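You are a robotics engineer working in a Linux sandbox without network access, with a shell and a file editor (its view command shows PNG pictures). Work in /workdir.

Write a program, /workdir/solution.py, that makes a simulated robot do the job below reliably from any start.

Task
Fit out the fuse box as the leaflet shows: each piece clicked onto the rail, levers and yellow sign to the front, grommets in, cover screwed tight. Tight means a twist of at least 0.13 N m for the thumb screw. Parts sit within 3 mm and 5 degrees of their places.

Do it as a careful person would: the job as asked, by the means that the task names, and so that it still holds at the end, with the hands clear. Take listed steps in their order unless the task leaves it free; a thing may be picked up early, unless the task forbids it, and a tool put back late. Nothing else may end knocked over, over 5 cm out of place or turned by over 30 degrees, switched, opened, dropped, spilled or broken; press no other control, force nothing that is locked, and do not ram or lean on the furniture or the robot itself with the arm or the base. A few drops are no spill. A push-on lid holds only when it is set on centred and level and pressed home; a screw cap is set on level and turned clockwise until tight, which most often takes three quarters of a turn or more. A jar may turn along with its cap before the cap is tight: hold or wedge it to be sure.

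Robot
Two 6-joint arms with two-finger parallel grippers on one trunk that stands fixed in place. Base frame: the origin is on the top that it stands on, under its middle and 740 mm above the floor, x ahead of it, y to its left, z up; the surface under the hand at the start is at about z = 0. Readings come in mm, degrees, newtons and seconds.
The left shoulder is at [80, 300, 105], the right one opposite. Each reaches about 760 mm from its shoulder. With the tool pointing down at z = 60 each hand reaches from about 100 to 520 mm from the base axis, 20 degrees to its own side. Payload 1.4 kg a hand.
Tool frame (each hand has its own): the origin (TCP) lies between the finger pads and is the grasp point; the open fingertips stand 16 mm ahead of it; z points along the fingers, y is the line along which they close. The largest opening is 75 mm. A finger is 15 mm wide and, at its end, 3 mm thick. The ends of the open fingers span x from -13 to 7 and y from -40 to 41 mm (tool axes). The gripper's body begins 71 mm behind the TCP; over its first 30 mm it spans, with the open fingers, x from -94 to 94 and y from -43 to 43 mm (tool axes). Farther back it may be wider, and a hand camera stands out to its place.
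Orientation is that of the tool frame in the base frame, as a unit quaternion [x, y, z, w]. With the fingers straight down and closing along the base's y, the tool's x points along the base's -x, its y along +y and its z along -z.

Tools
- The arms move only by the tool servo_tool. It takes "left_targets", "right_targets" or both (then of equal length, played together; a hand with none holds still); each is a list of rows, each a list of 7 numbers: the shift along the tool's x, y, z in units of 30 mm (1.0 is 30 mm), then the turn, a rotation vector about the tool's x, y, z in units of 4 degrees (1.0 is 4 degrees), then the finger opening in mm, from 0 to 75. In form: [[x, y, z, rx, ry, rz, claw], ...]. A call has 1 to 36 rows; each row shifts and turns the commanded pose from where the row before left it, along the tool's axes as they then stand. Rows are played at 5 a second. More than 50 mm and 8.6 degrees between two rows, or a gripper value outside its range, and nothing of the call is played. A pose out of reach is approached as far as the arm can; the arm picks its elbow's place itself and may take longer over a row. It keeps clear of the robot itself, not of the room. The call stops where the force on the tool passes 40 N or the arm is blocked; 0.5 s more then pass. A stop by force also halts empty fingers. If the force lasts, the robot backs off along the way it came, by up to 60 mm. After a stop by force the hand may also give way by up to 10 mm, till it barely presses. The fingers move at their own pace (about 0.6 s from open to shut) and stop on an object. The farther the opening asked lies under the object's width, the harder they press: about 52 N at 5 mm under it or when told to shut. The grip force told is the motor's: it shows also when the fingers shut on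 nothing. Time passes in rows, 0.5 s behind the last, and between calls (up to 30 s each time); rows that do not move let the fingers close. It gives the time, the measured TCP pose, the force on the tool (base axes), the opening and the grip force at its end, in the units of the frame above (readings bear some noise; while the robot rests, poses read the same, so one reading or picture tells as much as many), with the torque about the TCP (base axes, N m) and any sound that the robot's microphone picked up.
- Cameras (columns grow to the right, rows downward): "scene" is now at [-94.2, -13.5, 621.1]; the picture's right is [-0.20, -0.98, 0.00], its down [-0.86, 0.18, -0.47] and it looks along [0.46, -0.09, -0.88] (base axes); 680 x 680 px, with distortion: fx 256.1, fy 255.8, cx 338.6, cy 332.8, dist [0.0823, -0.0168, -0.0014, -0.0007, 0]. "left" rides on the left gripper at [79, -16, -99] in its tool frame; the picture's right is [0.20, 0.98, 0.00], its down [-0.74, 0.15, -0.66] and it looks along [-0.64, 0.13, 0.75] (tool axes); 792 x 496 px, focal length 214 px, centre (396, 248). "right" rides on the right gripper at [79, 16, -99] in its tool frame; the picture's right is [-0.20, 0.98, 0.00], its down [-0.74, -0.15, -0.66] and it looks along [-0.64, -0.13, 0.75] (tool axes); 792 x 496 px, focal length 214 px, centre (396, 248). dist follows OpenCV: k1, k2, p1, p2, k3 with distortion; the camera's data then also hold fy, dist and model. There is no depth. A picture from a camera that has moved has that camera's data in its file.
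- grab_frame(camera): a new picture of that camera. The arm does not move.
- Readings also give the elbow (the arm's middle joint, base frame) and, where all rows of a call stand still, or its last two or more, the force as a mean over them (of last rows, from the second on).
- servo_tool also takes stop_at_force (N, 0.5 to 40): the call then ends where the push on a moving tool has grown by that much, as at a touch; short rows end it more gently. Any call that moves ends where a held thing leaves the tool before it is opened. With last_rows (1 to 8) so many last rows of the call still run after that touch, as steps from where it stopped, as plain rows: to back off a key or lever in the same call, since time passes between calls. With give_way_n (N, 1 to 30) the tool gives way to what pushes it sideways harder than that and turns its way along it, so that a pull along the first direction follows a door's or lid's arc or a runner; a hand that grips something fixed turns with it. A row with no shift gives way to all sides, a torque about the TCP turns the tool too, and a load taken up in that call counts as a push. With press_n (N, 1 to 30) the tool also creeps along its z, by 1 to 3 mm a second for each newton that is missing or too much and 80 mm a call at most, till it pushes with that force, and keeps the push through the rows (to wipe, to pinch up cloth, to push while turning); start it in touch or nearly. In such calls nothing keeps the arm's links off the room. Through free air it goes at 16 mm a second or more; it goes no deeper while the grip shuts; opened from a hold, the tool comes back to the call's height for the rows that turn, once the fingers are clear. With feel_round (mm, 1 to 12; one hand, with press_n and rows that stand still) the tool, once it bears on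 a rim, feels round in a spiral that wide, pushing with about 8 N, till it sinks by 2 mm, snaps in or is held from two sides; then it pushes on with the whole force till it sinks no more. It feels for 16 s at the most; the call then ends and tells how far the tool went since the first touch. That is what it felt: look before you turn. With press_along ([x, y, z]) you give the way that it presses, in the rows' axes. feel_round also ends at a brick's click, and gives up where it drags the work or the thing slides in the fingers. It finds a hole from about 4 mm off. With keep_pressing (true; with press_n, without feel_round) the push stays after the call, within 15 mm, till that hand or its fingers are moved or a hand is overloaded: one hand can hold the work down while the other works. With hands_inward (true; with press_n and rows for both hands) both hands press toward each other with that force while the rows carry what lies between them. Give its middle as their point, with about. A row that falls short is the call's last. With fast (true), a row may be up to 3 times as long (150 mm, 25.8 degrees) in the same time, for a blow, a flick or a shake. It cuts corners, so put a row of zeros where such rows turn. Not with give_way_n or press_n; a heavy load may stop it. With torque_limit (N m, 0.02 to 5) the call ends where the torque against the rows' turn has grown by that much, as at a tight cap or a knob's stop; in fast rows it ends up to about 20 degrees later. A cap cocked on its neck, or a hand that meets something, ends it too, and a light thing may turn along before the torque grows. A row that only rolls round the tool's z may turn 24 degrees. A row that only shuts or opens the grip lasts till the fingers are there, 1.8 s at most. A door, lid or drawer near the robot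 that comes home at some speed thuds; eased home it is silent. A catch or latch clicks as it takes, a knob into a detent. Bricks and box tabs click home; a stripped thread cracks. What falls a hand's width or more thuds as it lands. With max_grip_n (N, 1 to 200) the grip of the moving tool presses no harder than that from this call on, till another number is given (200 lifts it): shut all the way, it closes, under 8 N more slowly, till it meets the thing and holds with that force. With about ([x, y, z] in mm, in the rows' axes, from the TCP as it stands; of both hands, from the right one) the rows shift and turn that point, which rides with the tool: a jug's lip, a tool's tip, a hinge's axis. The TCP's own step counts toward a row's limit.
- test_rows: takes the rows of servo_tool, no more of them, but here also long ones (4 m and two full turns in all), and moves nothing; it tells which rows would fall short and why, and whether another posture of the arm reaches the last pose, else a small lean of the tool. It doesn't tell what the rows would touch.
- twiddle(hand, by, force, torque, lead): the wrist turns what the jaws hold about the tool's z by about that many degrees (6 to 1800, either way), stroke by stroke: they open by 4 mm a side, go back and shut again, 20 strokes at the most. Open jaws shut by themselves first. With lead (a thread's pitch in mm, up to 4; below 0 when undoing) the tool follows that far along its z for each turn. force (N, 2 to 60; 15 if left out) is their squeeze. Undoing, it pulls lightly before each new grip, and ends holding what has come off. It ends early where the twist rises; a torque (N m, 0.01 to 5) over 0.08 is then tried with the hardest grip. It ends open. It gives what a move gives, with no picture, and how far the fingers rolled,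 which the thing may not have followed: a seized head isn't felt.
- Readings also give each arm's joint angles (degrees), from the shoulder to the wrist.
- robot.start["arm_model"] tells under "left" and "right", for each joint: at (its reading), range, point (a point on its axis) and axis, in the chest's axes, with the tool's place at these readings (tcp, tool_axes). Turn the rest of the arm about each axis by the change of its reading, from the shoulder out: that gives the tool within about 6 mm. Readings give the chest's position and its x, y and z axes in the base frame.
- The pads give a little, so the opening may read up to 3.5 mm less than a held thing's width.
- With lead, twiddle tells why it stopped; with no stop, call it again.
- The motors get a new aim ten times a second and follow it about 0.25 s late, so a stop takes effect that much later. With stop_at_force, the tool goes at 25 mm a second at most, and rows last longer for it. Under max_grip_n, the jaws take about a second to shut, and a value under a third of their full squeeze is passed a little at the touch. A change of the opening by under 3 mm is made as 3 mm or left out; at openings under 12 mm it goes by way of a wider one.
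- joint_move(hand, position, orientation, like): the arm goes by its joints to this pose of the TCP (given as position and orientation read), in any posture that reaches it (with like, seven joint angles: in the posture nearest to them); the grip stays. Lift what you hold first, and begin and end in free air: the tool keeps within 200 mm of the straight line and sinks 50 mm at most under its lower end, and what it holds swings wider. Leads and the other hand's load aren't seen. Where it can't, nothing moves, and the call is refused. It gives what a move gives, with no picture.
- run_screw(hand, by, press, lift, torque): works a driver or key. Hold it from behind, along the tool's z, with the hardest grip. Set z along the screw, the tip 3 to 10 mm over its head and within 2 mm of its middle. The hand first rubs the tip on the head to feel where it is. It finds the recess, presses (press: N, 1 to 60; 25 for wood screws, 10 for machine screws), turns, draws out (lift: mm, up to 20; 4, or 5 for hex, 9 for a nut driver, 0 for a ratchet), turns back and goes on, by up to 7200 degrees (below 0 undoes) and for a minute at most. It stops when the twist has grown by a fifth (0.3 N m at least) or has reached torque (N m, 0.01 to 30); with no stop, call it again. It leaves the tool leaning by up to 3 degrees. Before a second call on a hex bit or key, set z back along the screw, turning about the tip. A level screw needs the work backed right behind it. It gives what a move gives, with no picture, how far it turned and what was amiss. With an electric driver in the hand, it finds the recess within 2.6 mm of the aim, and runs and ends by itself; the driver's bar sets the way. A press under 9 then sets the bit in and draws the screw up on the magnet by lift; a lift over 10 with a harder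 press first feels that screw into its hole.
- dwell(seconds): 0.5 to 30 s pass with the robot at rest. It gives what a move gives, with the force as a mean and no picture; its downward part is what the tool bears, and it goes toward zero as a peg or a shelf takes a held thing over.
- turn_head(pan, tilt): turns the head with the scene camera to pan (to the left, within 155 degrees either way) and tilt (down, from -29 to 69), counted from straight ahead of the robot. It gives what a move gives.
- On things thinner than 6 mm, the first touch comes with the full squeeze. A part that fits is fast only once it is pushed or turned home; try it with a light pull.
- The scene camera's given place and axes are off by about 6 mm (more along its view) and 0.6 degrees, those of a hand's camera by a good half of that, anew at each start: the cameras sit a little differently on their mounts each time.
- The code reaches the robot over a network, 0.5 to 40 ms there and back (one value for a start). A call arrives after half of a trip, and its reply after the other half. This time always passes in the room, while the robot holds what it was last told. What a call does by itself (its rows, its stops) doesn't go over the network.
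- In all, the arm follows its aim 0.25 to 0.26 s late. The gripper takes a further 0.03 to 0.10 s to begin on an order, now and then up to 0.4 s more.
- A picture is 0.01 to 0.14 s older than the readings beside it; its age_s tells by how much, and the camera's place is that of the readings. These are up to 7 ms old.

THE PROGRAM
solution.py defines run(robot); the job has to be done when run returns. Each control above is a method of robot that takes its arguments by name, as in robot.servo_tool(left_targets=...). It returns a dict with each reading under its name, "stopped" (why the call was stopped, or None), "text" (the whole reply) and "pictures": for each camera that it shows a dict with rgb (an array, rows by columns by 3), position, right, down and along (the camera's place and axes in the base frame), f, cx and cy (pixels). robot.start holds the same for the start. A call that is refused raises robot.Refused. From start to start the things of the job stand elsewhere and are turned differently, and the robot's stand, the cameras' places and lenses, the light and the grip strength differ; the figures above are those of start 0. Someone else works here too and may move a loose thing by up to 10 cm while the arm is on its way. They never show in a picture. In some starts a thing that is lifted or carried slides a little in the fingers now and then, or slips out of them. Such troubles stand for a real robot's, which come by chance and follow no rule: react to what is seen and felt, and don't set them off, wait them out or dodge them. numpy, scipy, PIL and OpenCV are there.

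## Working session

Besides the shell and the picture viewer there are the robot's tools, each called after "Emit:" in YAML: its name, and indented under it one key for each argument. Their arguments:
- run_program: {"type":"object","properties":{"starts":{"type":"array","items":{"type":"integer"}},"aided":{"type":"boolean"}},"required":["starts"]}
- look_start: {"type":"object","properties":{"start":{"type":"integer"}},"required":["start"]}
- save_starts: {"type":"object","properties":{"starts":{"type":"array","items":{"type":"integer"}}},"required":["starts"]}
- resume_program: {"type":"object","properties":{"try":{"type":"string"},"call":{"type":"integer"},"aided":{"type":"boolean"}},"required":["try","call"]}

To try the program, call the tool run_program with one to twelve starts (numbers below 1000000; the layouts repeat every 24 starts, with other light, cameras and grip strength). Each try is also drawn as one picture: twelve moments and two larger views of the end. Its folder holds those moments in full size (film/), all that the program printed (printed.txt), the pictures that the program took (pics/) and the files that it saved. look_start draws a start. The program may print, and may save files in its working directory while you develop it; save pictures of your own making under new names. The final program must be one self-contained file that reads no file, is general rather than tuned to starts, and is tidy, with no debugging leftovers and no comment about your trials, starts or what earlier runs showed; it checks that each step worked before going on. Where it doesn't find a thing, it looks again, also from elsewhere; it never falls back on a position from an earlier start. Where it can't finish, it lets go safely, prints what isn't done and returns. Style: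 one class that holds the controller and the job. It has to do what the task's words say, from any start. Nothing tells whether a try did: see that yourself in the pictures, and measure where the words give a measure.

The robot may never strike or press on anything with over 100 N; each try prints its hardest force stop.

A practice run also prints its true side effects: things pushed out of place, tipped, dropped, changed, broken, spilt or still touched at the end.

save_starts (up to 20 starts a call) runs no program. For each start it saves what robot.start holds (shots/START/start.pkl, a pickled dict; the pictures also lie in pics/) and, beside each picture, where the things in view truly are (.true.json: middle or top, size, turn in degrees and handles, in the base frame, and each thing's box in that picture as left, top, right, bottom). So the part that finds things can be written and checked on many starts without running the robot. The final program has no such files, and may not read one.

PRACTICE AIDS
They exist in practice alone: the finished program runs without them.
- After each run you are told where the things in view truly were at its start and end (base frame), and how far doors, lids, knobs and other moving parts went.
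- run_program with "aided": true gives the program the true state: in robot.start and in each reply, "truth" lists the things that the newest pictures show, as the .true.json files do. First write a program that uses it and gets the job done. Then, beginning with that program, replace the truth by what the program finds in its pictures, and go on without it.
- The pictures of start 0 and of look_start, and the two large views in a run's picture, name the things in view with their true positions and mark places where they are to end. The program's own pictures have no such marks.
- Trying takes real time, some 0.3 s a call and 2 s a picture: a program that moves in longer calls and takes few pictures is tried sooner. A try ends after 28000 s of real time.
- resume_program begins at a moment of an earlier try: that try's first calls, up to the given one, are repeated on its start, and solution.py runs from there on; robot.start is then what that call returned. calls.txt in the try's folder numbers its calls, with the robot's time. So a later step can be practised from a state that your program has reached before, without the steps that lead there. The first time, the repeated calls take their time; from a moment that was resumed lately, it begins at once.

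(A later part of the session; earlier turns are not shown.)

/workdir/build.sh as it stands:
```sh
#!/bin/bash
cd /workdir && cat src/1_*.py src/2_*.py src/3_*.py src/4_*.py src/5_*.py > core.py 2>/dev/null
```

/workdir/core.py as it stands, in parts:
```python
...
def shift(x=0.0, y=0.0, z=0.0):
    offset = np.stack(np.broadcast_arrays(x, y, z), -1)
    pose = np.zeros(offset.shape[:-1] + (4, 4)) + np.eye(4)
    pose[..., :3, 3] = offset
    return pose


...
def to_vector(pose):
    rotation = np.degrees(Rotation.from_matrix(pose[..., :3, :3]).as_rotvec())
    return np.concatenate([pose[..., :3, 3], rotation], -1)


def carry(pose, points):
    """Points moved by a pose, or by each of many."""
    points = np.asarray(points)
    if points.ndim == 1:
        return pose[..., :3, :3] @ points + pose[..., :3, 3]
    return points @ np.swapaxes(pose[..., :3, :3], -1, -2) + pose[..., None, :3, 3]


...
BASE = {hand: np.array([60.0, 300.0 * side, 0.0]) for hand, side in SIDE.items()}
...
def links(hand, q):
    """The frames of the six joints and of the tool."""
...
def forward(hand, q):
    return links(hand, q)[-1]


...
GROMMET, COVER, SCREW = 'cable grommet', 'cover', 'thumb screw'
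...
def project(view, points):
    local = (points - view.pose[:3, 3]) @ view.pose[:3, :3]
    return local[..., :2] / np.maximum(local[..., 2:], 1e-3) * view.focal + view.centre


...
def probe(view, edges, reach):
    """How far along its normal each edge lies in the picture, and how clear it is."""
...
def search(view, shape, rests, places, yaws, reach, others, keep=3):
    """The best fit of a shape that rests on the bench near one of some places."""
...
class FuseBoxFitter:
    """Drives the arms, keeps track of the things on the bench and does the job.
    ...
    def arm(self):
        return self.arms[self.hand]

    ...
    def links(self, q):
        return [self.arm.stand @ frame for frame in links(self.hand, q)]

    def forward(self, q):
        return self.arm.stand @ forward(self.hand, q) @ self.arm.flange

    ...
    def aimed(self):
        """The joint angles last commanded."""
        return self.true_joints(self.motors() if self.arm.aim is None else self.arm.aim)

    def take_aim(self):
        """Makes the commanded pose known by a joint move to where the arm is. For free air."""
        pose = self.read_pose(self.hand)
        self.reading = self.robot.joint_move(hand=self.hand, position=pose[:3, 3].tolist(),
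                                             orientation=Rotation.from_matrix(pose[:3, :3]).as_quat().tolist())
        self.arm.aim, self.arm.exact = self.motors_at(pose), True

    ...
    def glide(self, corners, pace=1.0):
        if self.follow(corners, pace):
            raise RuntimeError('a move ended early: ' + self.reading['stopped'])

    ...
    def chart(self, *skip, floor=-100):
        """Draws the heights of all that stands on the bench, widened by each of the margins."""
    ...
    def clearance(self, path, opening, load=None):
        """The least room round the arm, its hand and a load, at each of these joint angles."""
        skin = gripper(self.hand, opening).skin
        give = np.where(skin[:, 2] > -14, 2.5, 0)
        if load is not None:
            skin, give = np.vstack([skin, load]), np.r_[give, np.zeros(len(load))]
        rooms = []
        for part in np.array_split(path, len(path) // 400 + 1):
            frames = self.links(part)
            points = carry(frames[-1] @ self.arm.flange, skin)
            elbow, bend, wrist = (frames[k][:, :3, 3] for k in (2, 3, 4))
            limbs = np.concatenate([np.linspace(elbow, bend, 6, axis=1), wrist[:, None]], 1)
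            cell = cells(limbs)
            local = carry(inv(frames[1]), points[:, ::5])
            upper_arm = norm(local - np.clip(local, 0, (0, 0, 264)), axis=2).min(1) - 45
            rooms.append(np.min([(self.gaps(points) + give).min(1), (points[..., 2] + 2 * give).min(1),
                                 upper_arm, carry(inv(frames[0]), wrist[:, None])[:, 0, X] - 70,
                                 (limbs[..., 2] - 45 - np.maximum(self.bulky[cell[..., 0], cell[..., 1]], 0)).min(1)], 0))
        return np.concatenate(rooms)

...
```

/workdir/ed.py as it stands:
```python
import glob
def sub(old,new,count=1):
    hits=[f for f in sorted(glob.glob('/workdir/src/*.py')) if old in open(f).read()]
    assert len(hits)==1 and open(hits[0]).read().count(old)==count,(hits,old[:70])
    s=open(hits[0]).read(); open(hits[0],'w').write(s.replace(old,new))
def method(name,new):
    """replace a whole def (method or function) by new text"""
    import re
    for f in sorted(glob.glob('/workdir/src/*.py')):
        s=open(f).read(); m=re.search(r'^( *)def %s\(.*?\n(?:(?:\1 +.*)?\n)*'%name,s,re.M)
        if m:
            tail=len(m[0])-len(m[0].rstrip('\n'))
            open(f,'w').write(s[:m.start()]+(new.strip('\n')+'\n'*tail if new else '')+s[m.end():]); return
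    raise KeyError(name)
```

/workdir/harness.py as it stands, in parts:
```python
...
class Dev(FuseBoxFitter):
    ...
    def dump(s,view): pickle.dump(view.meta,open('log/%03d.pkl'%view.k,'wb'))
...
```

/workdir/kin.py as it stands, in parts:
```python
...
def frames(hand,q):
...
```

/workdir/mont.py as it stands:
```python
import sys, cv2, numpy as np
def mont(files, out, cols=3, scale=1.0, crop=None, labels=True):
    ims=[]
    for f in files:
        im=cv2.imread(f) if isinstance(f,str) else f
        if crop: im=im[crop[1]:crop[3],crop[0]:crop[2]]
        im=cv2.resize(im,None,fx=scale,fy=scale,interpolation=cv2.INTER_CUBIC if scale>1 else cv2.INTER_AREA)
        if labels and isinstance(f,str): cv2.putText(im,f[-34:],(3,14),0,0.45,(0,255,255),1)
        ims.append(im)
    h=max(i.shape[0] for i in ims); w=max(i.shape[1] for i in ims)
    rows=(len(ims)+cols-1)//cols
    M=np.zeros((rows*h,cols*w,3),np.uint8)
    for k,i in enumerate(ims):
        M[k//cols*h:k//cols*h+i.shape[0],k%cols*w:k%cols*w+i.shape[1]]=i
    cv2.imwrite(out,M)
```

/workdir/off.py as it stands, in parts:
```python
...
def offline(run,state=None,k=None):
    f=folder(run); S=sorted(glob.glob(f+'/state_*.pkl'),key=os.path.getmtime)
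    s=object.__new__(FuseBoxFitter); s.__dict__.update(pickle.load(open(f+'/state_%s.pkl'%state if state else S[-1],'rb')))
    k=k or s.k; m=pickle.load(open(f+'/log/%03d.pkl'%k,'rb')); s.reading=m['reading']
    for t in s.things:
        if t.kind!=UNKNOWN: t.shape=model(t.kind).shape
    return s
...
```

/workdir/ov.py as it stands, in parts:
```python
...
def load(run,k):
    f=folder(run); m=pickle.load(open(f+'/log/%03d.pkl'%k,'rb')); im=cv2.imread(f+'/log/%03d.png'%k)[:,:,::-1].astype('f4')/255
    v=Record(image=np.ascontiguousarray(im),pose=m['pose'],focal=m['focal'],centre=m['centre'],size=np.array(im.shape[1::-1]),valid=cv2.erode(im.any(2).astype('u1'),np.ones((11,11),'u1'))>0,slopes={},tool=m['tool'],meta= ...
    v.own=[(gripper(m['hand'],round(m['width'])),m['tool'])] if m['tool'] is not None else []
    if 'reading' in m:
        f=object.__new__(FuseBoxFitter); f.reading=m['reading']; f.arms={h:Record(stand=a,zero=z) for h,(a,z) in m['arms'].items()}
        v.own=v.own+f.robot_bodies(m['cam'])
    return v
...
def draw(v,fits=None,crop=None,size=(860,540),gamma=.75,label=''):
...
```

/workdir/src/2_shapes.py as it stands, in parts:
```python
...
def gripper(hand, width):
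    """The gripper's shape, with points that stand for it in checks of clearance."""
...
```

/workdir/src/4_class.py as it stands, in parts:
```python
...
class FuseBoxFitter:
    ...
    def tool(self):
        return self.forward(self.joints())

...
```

Emit:
run_program:
  starts: [5]

```text
start 5: the program ran to its end; ended at 10 s after 702 calls; force stops 0; side effects: none; picture: runs/036_start5/film.png
truly, at the start (base frame, mm): cable grommet middle [199.0, -675.0, 13.0], turned -82.0 degrees; cable grommet middle [325.0, -784.0, 13.0], turned -21.0 degrees; fuse box cover middle [386.0, -635.0, 10.0], turned 3.0 degrees; isolator middle [410.0, -367.0, 18.0], turned -177.0 degrees; trip switch middle [409.0, -265.0, 18.0], turned 0.0 degrees; cooker trip middle [114.0, -154.0, 9.0], turned -136.0 degrees; ring trip middle [439.0, 133.0, 9.0], turned 40.0 degrees; heater trip middle [216.0, 141.0, 9.0], turned 74.0 degrees; shed trip middle [288.0, -83.0, 9.0], turned 124.0 degrees; lighting trip middle [322.0, 170.0, 9.0], turned 170.0 degrees; lighting trip middle [119.0, 9.0, 9.0], turned -80.0 degrees; blanking piece middle [435.0, -40.0, 9.0], turned 113.0 degrees; thumb screw middle [220.0, -763.0, 19.0], turned -90.0 degrees; thumb screw middle [220.0, -817.0, 19.0], turned -90.0 degrees; leaflet middle [568.0, -314.0, 133.0], turned -92.0 degrees
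truly, at the end (base frame, mm): cable grommet middle [199.0, -675.0, 13.0], turned -82.0 degrees; cable grommet middle [325.0, -784.0, 13.0], turned -21.0 degrees; fuse box cover middle [386.0, -635.0, 10.0], turned 3.0 degrees; isolator middle [410.0, -367.0, 18.0], turned -177.0 degrees; trip switch middle [409.0, -265.0, 18.0], turned 0.0 degrees; cooker trip middle [114.0, -154.0, 9.0], turned -136.0 degrees; ring trip middle [439.0, 133.0, 9.0], turned 40.0 degrees; heater trip middle [216.0, 141.0, 9.0], turned 74.0 degrees; shed trip middle [288.0, -83.0, 9.0], turned 124.0 degrees; lighting trip middle [322.0, 170.0, 9.0], turned 170.0 degrees; lighting trip middle [119.0, 9.0, 9.0], turned -80.0 degrees; blanking piece middle [435.0, -40.0, 9.0], turned 113.0 degrees; thumb screw middle [220.0, -817.0, 19.0], turned -90.0 degrees; leaflet middle [568.0, -314.0, 133.0], turned -92.0 degrees
700 89.77748513221741
```

```bash
cd /workdir && python - <<'E'
import pickle,re,collections
O=pickle.load(open('runs/036_start5/probe.pkl','rb'))
C=collections.Counter(re.sub(r'[-\d.]+','#',t)[:230] for _,_,t in O)
for k,v in C.most_common(8): print(v,k)
print([t for _,_,t in O if 'itself' in t or 'own' in t][0][:900])
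E
```

```text
474 every row is in reach
15 right hand would fall short: row #, #, #, #, #, #, #, #, #, #, #, #, #, #, #, #, #, #, #, #, #, #, #, #, #, #, # (row #: the arm would meet the robot's body; short by # mm and # degrees; another posture of the arm reaches the last
13 right hand would fall short: row #, #, #, #, #, # (row #: the arm would meet the robot's body; short by # mm and # degrees; no clear posture reaches the last pose from here)
12 right hand would fall short: row #, #, #, #, #, #, #, #, # (row #: the arm would meet the robot's body; short by # mm and # degrees; no clear posture reaches the last pose from here)
10 right hand would fall short: row # (row #: the arm would meet the robot's body; short by # mm and # degrees; no clear posture reaches the last pose from here; it does with the tool turned by [#, #, #] degrees about the base axes)
9 right hand would fall short: row #, #, #, #, #, #, #, #, #, # (row #: the arm would meet the robot's body; short by # mm and # degrees; no clear posture reaches the last pose from here)
9 right hand would fall short: row #, # (row #: the arm would meet the robot's body; short by # mm and # degrees; no clear posture reaches the last pose from here; it does with the tool turned by [#, #, #] degrees about the base axe
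9 right hand would fall short: row #, #, #, #, #, #, #, #, #, #, #, #, #, #, #, #, #, #, #, #, #, #, #, #, #, # (row #: the arm would meet the robot's body; short by # mm and # degrees; another posture of the arm reaches the last poTraceback (most recent call last):
  File "<stdin>", line 5, in <module>
IndexError: list index out of range
```

```bash
cd /workdir && cat > t_probe.py <<'E'
from harness import *
import collections
O=pickle.load(open('runs/036_start5/probe.pkl','rb'))
print(collections.Counter((re.search(r'\(row \d+: ([^;]*)',t) or [0,'ok'])[1] for _,_,t in O))
print([t for _,_,t in O if 'short' in t][0][:600])
good=[];bad=[]
for path,op,t in O:
    m=re.search(r'fall short: row (\d+)',t); n=int(m[1]) if m else 99
    if 'meet' not in t and m: continue
    good+=[np.r_[q,op] for q in path[:n-1][12:]]
    if m and n>13: bad.append(np.r_[path[n-1],op])
good,bad=np.array(good),np.array(bad); pickle.dump((good,bad),open('/tmp/gb.pkl','wb')); print(len(good),len(bad))
import matplotlib
E
python t_probe.py 2>&1 | cut -c1-700
```

```text
Counter({'ok': 474, "the arm would meet the robot's body": 226})
right hand would fall short: row 32, 33, 34, 35, 36 (row 32: the arm would meet the robot's body; short by 10.0 mm and 3.0 degrees; no clear posture reaches the last pose from here; it does with the tool turned by [0.0, -27.0, -13.0] degrees about the base axes)
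13629 133
Traceback (most recent call last):
  File "/workdir/t_probe.py", line 13, in <module>
    import matplotlib
ModuleNotFoundError: No module named 'matplotlib'
```

```bash
cd /workdir && cat > t_probe2.py <<'E'
from harness import *
O=pickle.load(open('runs/036_start5/probe.pkl','rb'))
print('early',sorted(round(p[int(m[1])-1][0]) for p,_,t in O for m in [re.search(r'fall short: row (\d+)',t)] if m and int(m[1])<=13)[::8])
good,bad=pickle.load(open('/tmp/gb.pkl','rb'))
def seg(P,a,b):
    d=b-a; t=np.clip(((P-a)*d).sum(-1)/(d*d).sum(-1),0,1); return norm(P-a-t[...,None]*d,axis=-1)
def feats(Q):
    F=links('right',Q[:,:6]); T=F[-1]; B=BASE['right']
    pts={'tcp':carry(T,np.array([0,0,0.])),'palm':carry(T,np.array([-44,0,-80.])),'flange':F[5][:,:3,3],'w4':F[3][:,:3,3],'cam':carry(T,np.array([79,16,-99.])),'back':carry(T,np.array([-94,0,-85.])),'front':carry(T,np.array([94,0,-85.]))}
    out={}
    for k,P in pts.items():
        out[k+'_base']=seg(P,B+0*P,B+(0,0,105)+0*P); out[k+'_up']=seg(P,F[1][:,:3,3],F[2][:,:3,3]); out[k+'_mast']=seg(P,0*P,0*P+(-170,0,600))
    out['elbow_mast']=seg(F[2][:,:3,3],0*P,0*P+(-170,0,600))
    return out
G,Bd=feats(good),feats(bad); left=np.ones(len(bad),bool)
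for k in G: print('%-12s good min %.0f p1 %.0f | bad below good min %d, below p1 %d'%(k,G[k].min(),np.percentile(G[k],1),(Bd[k]<G[k].min()+3).sum(),(Bd[k]<np.percentile(G[k],1)).sum()))
print(bad[np.argsort(bad[:,0])][::5].round())
E
python t_probe2.py
```

```text
early [89, 96, 98, 100, 101, 102, 103, 106, 107, 108, 109, 112]
tcp_base     good min 59 p1 130 | bad below good min 1, below p1 56
tcp_up       good min 60 p1 119 | bad below good min 4, below p1 49
tcp_mast     good min 43 p1 99 | bad below good min 1, below p1 16
palm_base    good min 104 p1 158 | bad below good min 2, below p1 62
palm_up      good min 105 p1 141 | bad below good min 4, below p1 59
palm_mast    good min 82 p1 127 | bad below good min 2, below p1 15
flange_base  good min 95 p1 180 | bad below good min 1, below p1 23
flange_up    good min 78 p1 159 | bad below good min 1, below p1 26
flange_mast  good min 112 p1 151 | bad below good min 1, below p1 9
w4_base      good min 136 p1 195 | bad below good min 0, below p1 9
w4_up        good min 118 p1 166 | bad below good min 1, below p1 9
w4_mast      good min 121 p1 171 | bad below good min 0, below p1 9
cam_base     good min 70 p1 111 | bad below good min 4, below p1 42
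cam_up       good min 48 p1 78 | bad below good min 13, below p1 46
cam_mast     good min 42 p1 100 | bad below good min 1, below p1 7
back_base    good min 87 p1 161 | bad below good min 2, below p1 33
back_up      good min 78 p1 146 | bad below good min 2, below p1 31
back_mast    good min 39 p1 96 | bad below good min 1, below p1 7
front_base   good min 52 p1 101 | bad below good min 2, below p1 38
front_up     good min 26 p1 70 | bad below good min 3, below p1 35
front_mast   good min 25 p1 91 | bad below good min 1, below p1 7
elbow_mast   good min 183 p1 227 | bad below good min 0, below p1 5
[[-134.   18.  129.   76.   18.   70.   65.]
 [-116.  -30.  144.   45.  -41.    6.   30.]
 [-104.    8.  125.   82.  -13.  -80.   30.]
 [ -95.  -31.  140.   71.   -3.   40.   65.]
 [ -77.  -34.  142.   66.   29.   48.   30.]
 [ -74.   38.  153.   42.  -54.   24.   30.]
 [ -63.  -12.  146.   70.  -34.  108.   65.]
 [ -56.  -18.  141.   56.  -37.  -27.   65.]
 [ -41.  -25.  141.   72.   29.  -16.   30.]
 [ -31.   16.  140.   67.  -29.   83.   30.]
 [ -23.  -11.  136.   85.  -21.  100.   30.]
 [  -9.  -32.  159.   65.  -62.   52.   30.]
 [  -4.   18.  134.   70.   17.   16.   30.]
 [  14.  -29.  139.   78.    6.  113.   30.]
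 [  21.   -6.  137.   78.  -19.  -71.   30.]
 [  30.   30.  134.   70.   38.  -26.   65.]
 [  41.   10.  128.   77.   11.  -27.   65.]
 [  52.    5.  127.   82.   -8.  -15.   65.]
 [  59.    6.  135.   71.   -7.  -48.   30.]
 [  67.   -1.  138.   82.  -21.  111.   30.]
 [  70.  -22.  148.   28.   63.   83.   65.]
 [  75.   22.  128.   73.   -9.   51.   65.]
 [  81.  -22.  136.   79.  -18. -106.   65.]
 [  86.   -1.  111.   84.   32.   87.   65.]
 [  88.    0.  104.   79.   19.   98.   30.]
 [  90.    0.  106.   79.   30.   72.   30.]
 [  98.  -27.  140.   65.  -16.  -20.   65.]]
```

```bash
cd /workdir && cat > t_probe3.py <<'E'
from harness import *
from scipy.optimize import minimize,differential_evolution
O=pickle.load(open('runs/036_start5/probe.pkl','rb'))
good=[];bad=[]
for path,op,t in O:
    m=re.search(r'fall short: row (\d+)',t); n=int(m[1]) if m else 99
    if n<=13 or path[-1,0]>60: continue
    good+=[np.r_[q,op] for q in path[:n-1][12:][-6:]]
    if m: bad.append(np.r_[path[n-1],op])
good,bad=np.array(good),np.array(bad); print(len(good),len(bad))
def seg(P,a,b):
    d=b-a; t=np.clip(((P-a)*d).sum(-1)/(d*d).sum(-1),0,1); return norm(P-a-t[...,None]*d,axis=-1)
def D(Q):
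    F=links('right',Q[:,:6]); R=[]
    for i,q in enumerate(Q):
        P=carry(F[-1][i],gripper('right',int(q[6])).skin); L=carry(inv(F[1][i]),P); B=P-BASE['right']
        a=norm(L-np.clip(L,0,(0,0,264)),axis=1); b=norm(B-np.clip(B,0,(0,0,105)),axis=1)
        R.append((a.min(),b.min(),P[:,2].min(),*gripper('right',int(q[6])).skin[a.argmin()]))
    return np.array(R)
g,b=D(good),D(bad)
print('good up',np.percentile(g[:,0],[0,.5,1,2,5,10]),'base',np.percentile(g[:,1],[0,.5,1,2,5,10]))
o=np.argsort(-b[:,:2].min(1)); print(np.c_[bad,b][o][:22].round()); print(np.percentile(b[:,:2].min(1),[5,25,50,75]))
E
python t_probe3.py
```

```text
3054 92
good up [24.5 35.5 39.9 45.1 57.4 69.7] base [40.1 58.2 65.  72.3 84.7 97.7]
[[ -77.   21.  121.   78.    2.  -45.   65.  106.  103.    1.    7.  -37.    1.]
 [-104.    8.  125.   82.  -13.  -80.   30.  102.  104.   23.    7.  -28.  -26.]
 [ -95.    8.  128.   77.  -15.  -90.   65.   98.  100.   -7.    1.  -55.  -49.]
 [-108.   17.  132.   77.   13.  -92.   30.   95.  112.   -5.  -78.  -46.  -64.]
 [  30.   30.  134.   70.   38.  -26.   65.   93.  100.  -20.    7.  -55.  -63.]
 [ -31.   16.  140.   67.  -29.   83.   30.   91.   91.   -9.  -90.   46.  -64.]
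 [ -24.    8.  156.   41.  -50.   76.   65.   98.   86.  -29.  -31.   46. -100.]
 [ -77.   -8.  135.   74.  -25. -110.   65.   84.  104.   12.  -32.  -55.  -49.]
 [  41.   10.  128.   77.   11.  -27.   65.   82.   85.   34.    7.  -45.  -26.]
 [  45.   39.  133.   68.   37.  -15.   30.   80.  107.  -51.  109.   -2. -109.]
 [  24.   13.  150.   43.   47.  -32.   30.   79.  101.  -32.   59.  -22. -135.]
 [-121.  -38.  157.   44.   -9.   87.   65.   78.   98.   -1.  -54.   46. -100.]
 [ -41.   -4.  134.   71.  -13.   48.   65.   76.   95.   34.    7.   55.  -48.]
 [-134.   18.  129.   76.   18.   70.   65.   83.   76.  -22.    7.   50.  -38.]
 [  23.   -6.  136.   76.    8.  -55.   30.   72.   90.   39.    5.  -46.  -64.]
 [ -62.   -6.  137.   79.   -5.   74.   30.   71.   86.   32.  -32.   39.  -54.]
 [  59.    6.  135.   71.   -7.  -48.   30.   75.   71.    3.    7.  -36.  -45.]
 [  24.    3.  135.   81.   33.  113.   65.   70.   86.    4.    1.   57.  -54.]
 [ -72.  -31.  140.   72.  -29. -102.   65.   67.   86.   48.  -10.  -55.  -49.]
 [  55.   13.  138.   79.  -33.   48.   65.   67.   81.   21.  -43.   57.  -54.]
 [ -21.   14.  140.   76.   10.  -62.   30.   64.   65.    5.   -7.  -46.  -64.]
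 [ -59.   12.  138.   74.   17.  -31.   30.   64.   78.   18.    5.  -46.  -64.]]
[23.2 32.8 50.8 62.9]
```

```bash
cd /workdir && cat > solution.py <<'E'
import sys; sys.path.insert(0,'/workdir')
from harness import *
def run(robot):
    s=FuseBoxFitter(robot); s.hand='right'; s.take_aim()
    q0=np.array([0,10,88,70,0,0.]); s.glide([np.r_[s.aimed()[0],q0[1:]],q0])
    rng=np.random.default_rng(2); out=[]; t0=time.time()
    for k in range(3500):
        while True:
            q1=rng.uniform((-135,-45,115,0,-70,-115),(135,45,168,86,70,115)); T=forward('right',q1)
            if 5<T[2,3]<160 and T[2,2]<-.3 and norm((T@shift(-44,0,-60))[:2,3]-BASE['right'][:2])<190: break
        mid=q1+(0,0,-22,0,0,0)
        path=np.vstack([np.linspace(s.arm.aim,mid,13),np.linspace(mid,q1,25)[1:]]); P=forward('right',path)
        steps=to_vector(inv(P[:-1])@P[1:])/(30,30,30,4,4,4); op=float(rng.choice([30,65]))
        try: txt=robot.test_rows(right_targets=[[*r,op] for r in steps.tolist()])['text']
        except robot.Refused as e: txt='REF '+str(e)
        out.append((path[1:],op,txt))
        if time.time()-t0>500: break
    pickle.dump(out,open('probe.pkl','wb')); print(len(out),time.time()-t0)
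E
```

```text
(no output)
```

Emit:
run_program:
  starts: [5]

```text
start 5: the program ran to its end; ended at 37 s after 3018 calls; force stops 0; side effects: none; picture: runs/037_start5/film.png
truly, at the start (base frame, mm): cable grommet middle [199.0, -675.0, 13.0], turned -82.0 degrees; cable grommet middle [325.0, -784.0, 13.0], turned -21.0 degrees; fuse box cover middle [386.0, -635.0, 10.0], turned 3.0 degrees; isolator middle [410.0, -367.0, 18.0], turned -177.0 degrees; trip switch middle [409.0, -265.0, 18.0], turned 0.0 degrees; cooker trip middle [114.0, -154.0, 9.0], turned -136.0 degrees; ring trip middle [439.0, 133.0, 9.0], turned 40.0 degrees; heater trip middle [216.0, 141.0, 9.0], turned 74.0 degrees; shed trip middle [288.0, -83.0, 9.0], turned 124.0 degrees; lighting trip middle [322.0, 170.0, 9.0], turned 170.0 degrees; lighting trip middle [119.0, 9.0, 9.0], turned -80.0 degrees; blanking piece middle [435.0, -40.0, 9.0], turned 113.0 degrees; thumb screw middle [220.0, -763.0, 19.0], turned -90.0 degrees; thumb screw middle [220.0, -817.0, 19.0], turned -90.0 degrees; leaflet middle [568.0, -314.0, 133.0], turned -92.0 degrees
truly, at the end (base frame, mm): cable grommet middle [199.0, -675.0, 13.0], turned -82.0 degrees; cable grommet middle [325.0, -784.0, 13.0], turned -21.0 degrees; fuse box cover middle [386.0, -635.0, 10.0], turned 3.0 degrees; isolator middle [410.0, -367.0, 18.0], turned -177.0 degrees; trip switch middle [409.0, -265.0, 18.0], turned 0.0 degrees; cooker trip middle [114.0, -154.0, 9.0], turned -136.0 degrees; ring trip middle [439.0, 133.0, 9.0], turned 40.0 degrees; heater trip middle [216.0, 141.0, 9.0], turned 74.0 degrees; shed trip middle [288.0, -83.0, 9.0], turned 124.0 degrees; lighting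 trip middle [322.0, 170.0, 9.0], turned 170.0 degrees; lighting trip middle [119.0, 9.0, 9.0], turned -80.0 degrees; blanking piece middle [435.0, -40.0, 9.0], turned 113.0 degrees; thumb screw middle [220.0, -763.0, 19.0], turned -90.0 degrees; thumb screw middle [220.0, -817.0, 19.0], turned -90.0 degrees; leaflet middle [568.0, -314.0, 133.0], turned -92.0 degrees
3016 500.18463683128357
```

```bash
cd /workdir && cat > t_probe3.py <<'E'
from harness import *
from scipy.optimize import minimize
O=pickle.load(open('runs/037_start5/probe.pkl','rb'))
good=[];bad=[]
for path,op,t in O:
    m=re.search(r'fall short: row (\d+)',t); n=int(m[1]) if m else 99
    if n<=14 or path[-1,0]>80: continue
    good+=[np.r_[path[:n-1][-1],op]]
    if m: bad.append(np.r_[path[n-1],op])
good,bad=np.array(good),np.array(bad); print(len(good),len(bad))
def D(Q):
    F=links('right',Q[:,:6]); R=[]
    for i,q in enumerate(Q):
        sk=gripper('right',int(q[6])).skin; sk=sk[(sk[:,0]<12)]
        P=carry(F[-1][i],sk); L=carry(inv(F[1][i]),P); B=carry(inv(F[0][i]),P)
        a=norm(L-np.clip(L,0,(0,0,264)),axis=1); b=norm(B-np.clip(B,0,(0,0,105)),axis=1)
        R.append((a.min(),b.min(),P[:,2].min(),*B[b.argmin()],*sk[b.argmin()]))
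    return np.array(R)
g,b=D(good),D(bad)
hi=b[:,2]>15; print('bad high',hi.sum(),np.percentile(b[hi,0],[5,25,50,75,95,100]),np.percentile(b[hi,1],[5,25,50,75,95,100]))
print('bad low',np.percentile(b[~hi,0],[5,25,50,75,95,100]),np.percentile(b[~hi,1],[5,25,50,75,95,100]))
print('good',np.percentile(g[:,1],[0,1,5,25,50,75]))
o=np.argsort(-b[:,1]*hi); print(np.c_[bad,b][o][:14].round())
S=np.array([(120.5,-9,145.5,56.1,-29.5,56.8,65),(121.2,-15.1,142.6,67.3,-29.3,56.5,65),(93.5,-25.2,144.7,59.8,-31.4,-90.1,65),(114.5,-16.9,140.4,70,-23.1,58.8,65),(-111,-30,151.6,59,28.8,-96,38)]); print(D(S).round())
E
python t_probe3.py
```

```text
2079 1227
bad high 852 [ 43.6  53.8  66.7  97.5 131.7 163.8] [ 56.2  70.   83.6 114.2 151.2 188.6]
bad low [ 47.8  67.5  83.6 105.5 130.5 171. ] [ 44.4  64.5  85.2 105.5 142.9 188.9]
good [  9.4  46.3  58.3  77.5  96.9 115.8]
[[ -87.    5.  138.   41.  -69.  -19.   30.  164.  189.   43.  174.  -68.  130.    5.  -34. -100.]
 [-105.    4.  137.   42.   69.   37.   65.  159.  180.   23.  167.   65.  128.    5.   46. -100.]
 [  75.  -33.  146.   27.   44. -106.   65.  159.  178.  118.  173.   23.  139.  -90.  -46. -100.]
 [ -83.   -9.  143.   38.  -49.  -19.   30.  149.  167.   18.  149.  -68.  134.    5.  -46. -100.]
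 [ -75.   -5.  145.   30.  -67.  -25.   65.  149.  167.   23.  150.  -69.  129.    5.  -46. -100.]
 [  74.  -25.  146.   33.   33. -104.   30.  146.  166.   85.  166.    9.  112.  -90.  -46. -100.]
 [ -83.  -16.  134.   70.  -70.  -33.   30.  139.  161.  127.  148.  -43.  152.    5.   34. -100.]
 [  70.  -18.  135.   66.  -68.  -25.   30.  143.  161.  127.  147.  -42.  155.    5.   34. -100.]
 [  11.  -31.  140.   47.    2.    5.   65.  140.  159.   55.  149.    9.  161.    5.   12. -100.]
 [-104.  -12.  132.   69.   58.   33.   65.  138.  159.   79.  141.   58.  149.    9.   -5.  -77.]
 [-109.    1.  129.   78.   59.   41.   30.  132.  158.   88.  150.   49.  122.    9.  -26.  -77.]
 [ -93.  -17.  140.   53.  -60.  -16.   65.  140.  158.   67.  147.  -45.  143.    5.   12. -100.]
 [ -52.  -20.  132.   69.   57.   32.   30.  139.  158.  109.  134.   57.  166.    9.   -6.  -77.]
 [-127.   -1.  131.   77.   63.   50.   65.  125.  158.   72.  138.   69.  139.    9.    4.  -70.]]
[[ 89. 103.  20.  90. -50.  81. -10.  57. -61.]
 [ 73.  90.  53.  80. -41. 108. -21.  57. -61.]
 [ 79.  98.  20.  98. -10.  86.   7. -55. -63.]
 [ 69.  87.  56.  80. -35. 110. -21.  57. -54.]
 [ 56.  76.  41.  76.   0.  97. -90. -46. -91.]]
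```

```bash
cd /workdir && cat > t_probe4.py <<'E'
from harness import *
from off import offline
from scipy.optimize import minimize
s=offline('35:5','stock'); s.things=[]; s.walls=[]; s.surveying=False; s.chart(); s.arm.stand=np.eye(4); s.arm.flange=np.eye(4)
O=pickle.load(open('runs/037_start5/probe.pkl','rb'))
good=[];bad=[]
for path,op,t in O:
    m=re.search(r'fall short: row (\d+)',t); n=int(m[1]) if m else 99
    if n<=14: continue
    good+=list(path[:n-1][12::3])
    if m: bad.append(path[n-1])
good,bad=np.array(good),np.array(bad)
cg,cb=s.clearance(good,50),s.clearance(bad,50); good=good[cg>4]; bad=bad[cb>4]; print(len(good),len(bad))
def pts(Q):
    F=links('right',Q); return F
def seg(P,a,b):
    d=b-a; t=np.clip(((P-a)*d).sum(-1)/(d*d).sum(-1),0,1); return norm(P-a-t[...,None]*d,axis=-1)
def feats(Q):
    F=links('right',Q); T=F[-1]; B=BASE['right']; o={}
    for k,p in {'tip':(0,0,0),'ax':(-44,0,-20),'palm':(-44,0,-80),'fl':(-44,0,-166)}.items():
        P=carry(T,np.array(p,float)); o[k+'_r']=norm((P-B)[:,:2],axis=1); o[k+'_up']=seg(P,F[1][:,:3,3],F[2][:,:3,3]); o[k+'_mast']=seg(P,0*P,0*P+(-170,0,600)); o[k+'_m0']=norm(P[:,:2],axis=1)
    for k in (2,3,4): P=F[k][:,:3,3]; o['j%d_mast'%k]=seg(P,0*P,0*P+(-170,0,600)); o['j%d_r'%k]=norm((P-B)[:,:2],axis=1)
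    o['elbow']=-Q[:,2]; o['e35']=-(Q[:,2]+.35*Q[:,3]); return o
G,Bd=feats(good),feats(bad); lb=np.ones(len(bad),bool); lg=np.ones(len(good),bool)
for it in range(5):
    best=max(((Bd[k][lb]<th).sum()-.12*(G[k][lg]<th).sum(),k,th) for k in G for th in np.percentile(Bd[k][lb],np.arange(5,101,5))+.01)
    _,k,th=best; lb&=Bd[k]>=th; lg&=G[k]>=th; print(k,round(th),'bad left',lb.sum(),'good left',lg.sum())
print(bad[lb][::max(1,lb.sum()//14)].round())
E
python t_probe4.py
```

```text
11624 585
palm_up 137 bad left 146 good left 10613
ax_up 116 bad left 138 good left 10589
fl_up 131 bad left 124 good left 10508
tip_r 109 bad left 117 good left 10445
tip_r 120 bad left 111 good left 10344
[[ -54.   -8.  131.   78.   10.   78.]
 [ -95.  -18.  146.   56.   27.  -58.]
 [ -97.    6.  139.   68.   35.  -85.]
 [  74.  -14.  139.   60.   15.   43.]
 [  72.  -19.  142.   75.  -65.  -77.]
 [ -71.  -17.  145.   54.  -49.  -43.]
 [ -61.   -7.  152.   53.  -60.   27.]
 [ -82.  -17.  136.   69.   -0.  -64.]
 [  84.   -4.  130.   68.    2.   35.]
 [ -94.    0.  126.   78.   -4.  -74.]
 [-128.  -34.  152.   57.   70.   83.]
 [  79.  -27.  152.   45.  -24.   94.]
 [-117.  -37.  146.   49.   44.   45.]
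 [-100.  -30.  138.   66.   -9.  -62.]
 [  67.    2.  143.   56.   40.  -36.]
 [-128.   -1.  145.   57.   51.  -95.]]
```

```bash
cd /workdir && cat > e1.py <<'E'
from ed import *
sub('''            local = carry(inv(frames[1]), points[:, ::5])
            upper_arm = norm(local - np.clip(local, 0, (0, 0, 264)), axis=2).min(1) - 45
''','''            palm = carry(frames[5], np.array([[0, 0, 86.0]]))
            local = carry(inv(frames[1]), np.concatenate([palm, points[:, ::5]], 1))
            upper_arm = norm(local - np.clip(local, 0, (0, 0, 264)), axis=2)
            upper_arm = np.minimum(upper_arm[:, 0] - 136, upper_arm.min(1) - 45)
''')
E
python e1.py; ./build.sh; python -c "
from core import *
F=links('left',np.array([0,0,90,80,0,0.])); print(carry(inv(F[-1]),carry(F[5],np.array([0,0,86.]))),carry(inv(F[-1]),carry(F[5],np.array([0,0,-86.]))))"
n=$(grep -n "CHECKPOINT s11" runs/035_start4/log.txt | cut -d: -f1); tail -n +$n runs/035_start4/log.txt | grep -v " id \| box " | cut -c1-175 | awk '!/ (touch|hook|turned|down) /' | head -60
```

```text
[ -44.     0.  -252.3] [-44.    0.  -80.3]
661 t1062 CHECKPOINT s11 call 661
661 t1062 plan thumb screw left cost 5.3 lean 0 w 18.6 final 0.2s
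661 t1062 plan thumb screw left cost 5.0 lean 0 w 18.6 final 0.1s
661 t1062 plan thumb screw left cost 5.0 lean 0 w 18.6 final 0.1s
663 t1066 #99 see thumb screw True 0.89 moved [-0.2  3.   0.2 -0.  -0.   0.1] facing 0.0 TRUE [220.0, -63.0, 19.0] y-90 t0 err [ 2.2 10.3 -0.3]
663 t1066 #99 see thumb screw True 0.87 moved [ 0.  -0.5  0.8  0.   0.1 -0.1] facing 0.0 TRUE [220.0, -117.0, 19.0] y-90 t0 err [ 1.9 11.4 -0.4]
672 t1080 #100 grip 0.54 n31 [-2.5 -0.  -0.4 -0.   0.  -0. ] w 17.5
674 t1084 over [-1.7  0.3 14.7  0.  10.3  0. ] lag [-0.4  0.7 -0.7] F [0.4, 0.6, -0.6] w 17.5
677 t1088 level [ 1.4 -2.1  6.8 -0.3 -0.   0. ] lag [ 3.1 -5.7 -5.3] F [-3.5, -2.5, 1.4] w 17.5
689 t1103 pull [  3.7  -3.6   6.3  -0.7  -0.8 -25. ] lag [ 5.5 10.8 15.8] F [1.0, 1.2, -6.8] w 17.8
692 t1108 CHECKPOINT s12 call 692
692 t1108 plan thumb screw left cost 5.3 lean 0 w 18.6 final 0.1s
694 t1113 #101 see thumb screw True 0.74 moved [-0.9  1.2  0.3 -0.  -0.   0.2] facing 0.0 TRUE [220.0, -117.0, 19.0] y-90 t0 err [ 3.1 10.5 -0.2]
694 t1113 #101 see screw holder True 0.90 moved [-0.6  0.3 -0.4  0.4  0.   0.2] facing 0.0 
704 t1126 #102 grip 0.29 n27 [-3.6 -0.1  1.9 -0.  24.4 -0. ] w 17.2
710 t1133 over [-2.7 -1.3 18.7  0.3 10.5  0.3] lag [ -0.   -2.4 -10.1] F [0.0, 0.4, 7.4] w 17.5
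713 t1137 level [-0.7 -0.2 16.3  0.7 -0.1  0.5] lag [  0.2  -4.2 -11.3] F [-1.2, 0.8, 5.6] w 17.5
715 t1138 #103 grip 0.28 n14 [-12.   -0.2  -3.4  -0.    0.7   0. ] w 17.5
721 t1145 over [  5.8  -1.4  22.6   0.1 -11.5  -0.1] lag [ -0.3   5.2 -13.6] F [-1.1, 2.3, 8.1] w 17.5
724 t1149 level [-6.8 -1.   9.4  0.2  1.2  0.8] lag [-4.9  3.  -8.5] F [-2.4, 2.4, 6.0] w 17.5
736 t1165 pull [  8.5   0.6  20.2   0.8  -2.3 -25.1] lag [1.2 0.9 3.2] F [-0.1, -0.9, -1.1] w 17.5
738 t1166 #104 grip 0.34 n23 [ -7.2  -0.1 -11.1  -0.   -0.9  -0. ] w 17.5
744 t1174 over [ 2.  -2.2 22.2 -9.5 -0.9 -0.1] lag [ -0.6   3.7 -13.3] F [-0.4, 0.4, 10.6] w 17.5
747 t1178 level [ 3.  -2.3 22.   0.2 -1.9  0.4] lag [  6.6   6.1 -15.9] F [-2.3, 1.9, 13.3] w 17.5
749 t1179 #105 grip 0.35 n24 [-1.8  0.  -3.4  0.   0.2 -0. ] w 17.5
755 t1187 over [ 2.6  2.4 26.4 11.  -1.3 -0.1] lag [ -1.6   5.9 -17. ] F [-4.5, 0.0, 11.9] w 17.5
758 t1191 level [ 4.5  4.6 26.   3.  -2.1  0.3] lag [-19.6   4.4 -23. ] F [-1.6, 1.2, 13.0] w 17.5
760 t1192 #106 grip 0.37 n25 [ 1.  -0.1  1.4  0.   0.3 -0. ] w 17.5
766 t1199 over [ 4.9  2.4 23.8  1.1  7.9 -0. ] lag [ -9.5  10.2 -14.3] F [-0.6, 0.4, 9.3] w 17.5
769 t1203 level [ 4.   1.4 24.7  1.5 -2.   0.4] lag [ -3.7   0.  -18.9] F [-0.9, 1.7, 12.4] w 17.5
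771 t1205 #107 grip 0.37 n25 [-0.  -0.  -0.9  0.   0.1 -0. ] w 17.5
777 t1213 over [  4.3  -0.2  27.4   0.9 -11.6  -0.2] lag [ -2.3   1.7 -18.2] F [-2.6, 3.2, 13.7] w 17.5
780 t1217 level [ 7.1  0.3 25.9  1.2 -3.7 -0.1] lag [-10.3  12.9 -22.4] F [-2.0, 0.7, 12.8] w 17.5
782 t1218 #108 grip 0.34 n23 [ 0.4 -0.1  0.4  0.   0.1 -0. ] w 17.5
788 t1225 over [ 2.3 -0.5 25.  -9.  -1.1 -0.1] lag [ -3.    3.4 -16. ] F [-1.3, 1.2, 10.7] w 17.5
791 t1229 level [ 2.2 -3.  23.8  0.  -2.1  0.3] lag [  7.    5.5 -17.7] F [-3.1, 2.3, 14.6] w 17.5
793 t1231 #109 grip 0.33 n22 [ 0.7 -0.1  0.4  0.  -0.1 -0. ] w 17.5
799 t1238 over [ 1.1  1.2 24.6 10.8 -0.9  0.1] lag [ -0.4   3.4 -15.5] F [-3.5, -0.1, 11.1] w 17.5
802 t1242 level [ 2.   3.5 24.1  2.3 -1.8  0.5] lag [-18.    2.1 -21.4] F [-1.6, 0.5, 11.7] w 17.5
Trying again: the screw does not find its thread.
803 t1243 RECOVER thumb screw held True w 17.5 tool [282.7 245.5  94.2]
806 t1249 #110 grip 0.43 n29 [ 2.3 -0.   3.3 -0.   0.5  0. ] w 17.5
806 t1249 #110 see screw holder True 0.82 moved [-1.2 -0.6  0.2 -0.6  0.  -0.4] facing 0.0 
814 t1258 #111 see thumb screw False 0.00 moved [-0. -0.  0.  0. -0. -0.] facing 0.0 TRUE [172.0, -117.0, 10.0] y16 t91 err [ 2.  14.9 13.2]
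Trying again: the thumb screw did not stay as it was set down.
814 t1258 RECOVER thumb screw held False w 38.3 tool [166.8 -69.4  51.1]
815 t1258   truth [([285.0, 482.0, 83.0], -6.0, 0), ([172.0, -117.0, 10.0], 16.0, 91)]
818 t1262 #113 see screw holder True 0.89 moved [ 0.2  0.  -0.6  0.3 -0.1  0.6] facing 0.0 
818 t1262 plan thumb screw left cost 11.7 lean -45 w 18.6 final 0.0s
821 t1270 #114 see thumb screw True 0.50 moved [-0.2  1.1 -2.   0.9 -0.   0. ] facing 0.0 TRUE [172.0, -117.0, 10.0] y16 t91 err [ 0.8  9.9 -0.5]
829 t1284 #115 grip 0.58 n25 [-0.1  0.1  0.7  0.   0.5  0. ] w 17.5
831 t1287 over [-1.3  0.3 15.3  0.  10.1  0. ] lag [ 1.7 -0.8  1.1] F [0.0, 0.2, -0.9] w 17.5
834 t1291 level [-0.5 -0.1  7.5 -0.3  0.  -0. ] lag [-1.9  1.7 -6.1] F [2.4, 1.0, 2.2] w 17.5
846 t1306 pull [ -5.5  -2.3   1.8  -0.5   1.8 -10.7] lag [11.8  2.4 28.5] F [-1.4, 0.1, -8.9] w 17.5
849 t1310 CHECKPOINT s13 call 849
854 t1324 twists [0, 0, 0, 0, 0]
861 t1345 twists [0, 0, 0, 0, 0]
   [862] STOP stopped in row 4 (left hand): the torque grew by the amount asked; the commanded pose is now the measured one
871 t1355 twists [0.05, 0.1, 0.06, 0.09, 0.07]
876 t1373 twists [0, 0, 0, 0, 0]
```

```bash
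cd /workdir && sed -i 's/np.array(\[\[0, 0, 86.0\]\])/np.array([[0, 0, -86.0]])/' src/4_class.py && ./build.sh && grep -H "grip" runs/03[45]_*/log.txt | grep "w 1[78]" | sed 's/runs.0//; s/.log.txt//; s/_start/:/' | awk '{printf "%s%s %s/%s; ", $1,$3,$5,$6}' | sed 's/:[0-9]*#/#/g' | cut -c1-1500; cat > t_s.py <<'E'
from harness import *
from ov import load,draw,bodies
from mont import mont
ims=[]
for a in sys.argv[1:]:
    run,k=a.split('#'); v=load(run,int(k)); c=project(v,v.tool[:3,3]).astype(int); crop=(c[0]-50,c[1]-50,c[0]+50,c[1]+40)
    ims+=[draw(v,[],crop,(280,260),label=run),draw(v,[f for f in v.meta['fits'] if f[0]==SCREW][:1],crop,(280,260))]
mont(ims,'v/a.png',6)
E
python t_s.py 35:4#100 35:4#102 35:4#103 35:4#104 35:4#110 35:4#115
```

```text
34:13#102 0.69/n40; 34:3#125 0.60/n40; 34:3#127 0.37/n22; 34:7#108 0.54/n36; 34:7#110 0.47/n30; 35:12#137 0.60/n39; 35:12#138 0.37/n24; 35:12#139 0.41/n28; 35:12#140 0.28/n29; 35:12#145 0.67/n15; 35:12#162 0.69/n34; 35:12#163 0.57/n29; 35:12#164 0.56/n28; 35:12#165 0.56/n27; 35:12#166 0.61/n29; 35:12#167 0.60/n28; 35:12#168 0.62/n29; 35:12#169 0.63/n29; 35:12#170 0.80/n39; 35:12#181 0.50/n27; 35:12#182 0.56/n29; 35:12#183 0.95/n14; 35:12#184 0.48/n33; 35:13#89 0.58/n33; 35:13#90 0.70/n39; 35:13#97 0.51/n41; 35:13#98 0.74/n17; 35:13#99 0.47/n31; 35:13#100 0.49/n32; 35:13#101 0.46/n31; 35:13#102 0.47/n36; 35:15#118 0.59/n38; 35:15#119 0.60/n40; 35:15#123 0.49/n40; 35:15#126 0.91/n22; 35:4#100 0.54/n31; 35:4#102 0.29/n27; 35:4#103 0.28/n14; 35:4#104 0.34/n23; 35:4#105 0.35/n24; 35:4#106 0.37/n25; 35:4#107 0.37/n25; 35:4#108 0.34/n23; 35:4#109 0.33/n22; 35:4#110 0.43/n29; 35:4#115 0.58/n25; 35:6#122 0.49/n31; 35:6#124 0.55/n35; 
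```

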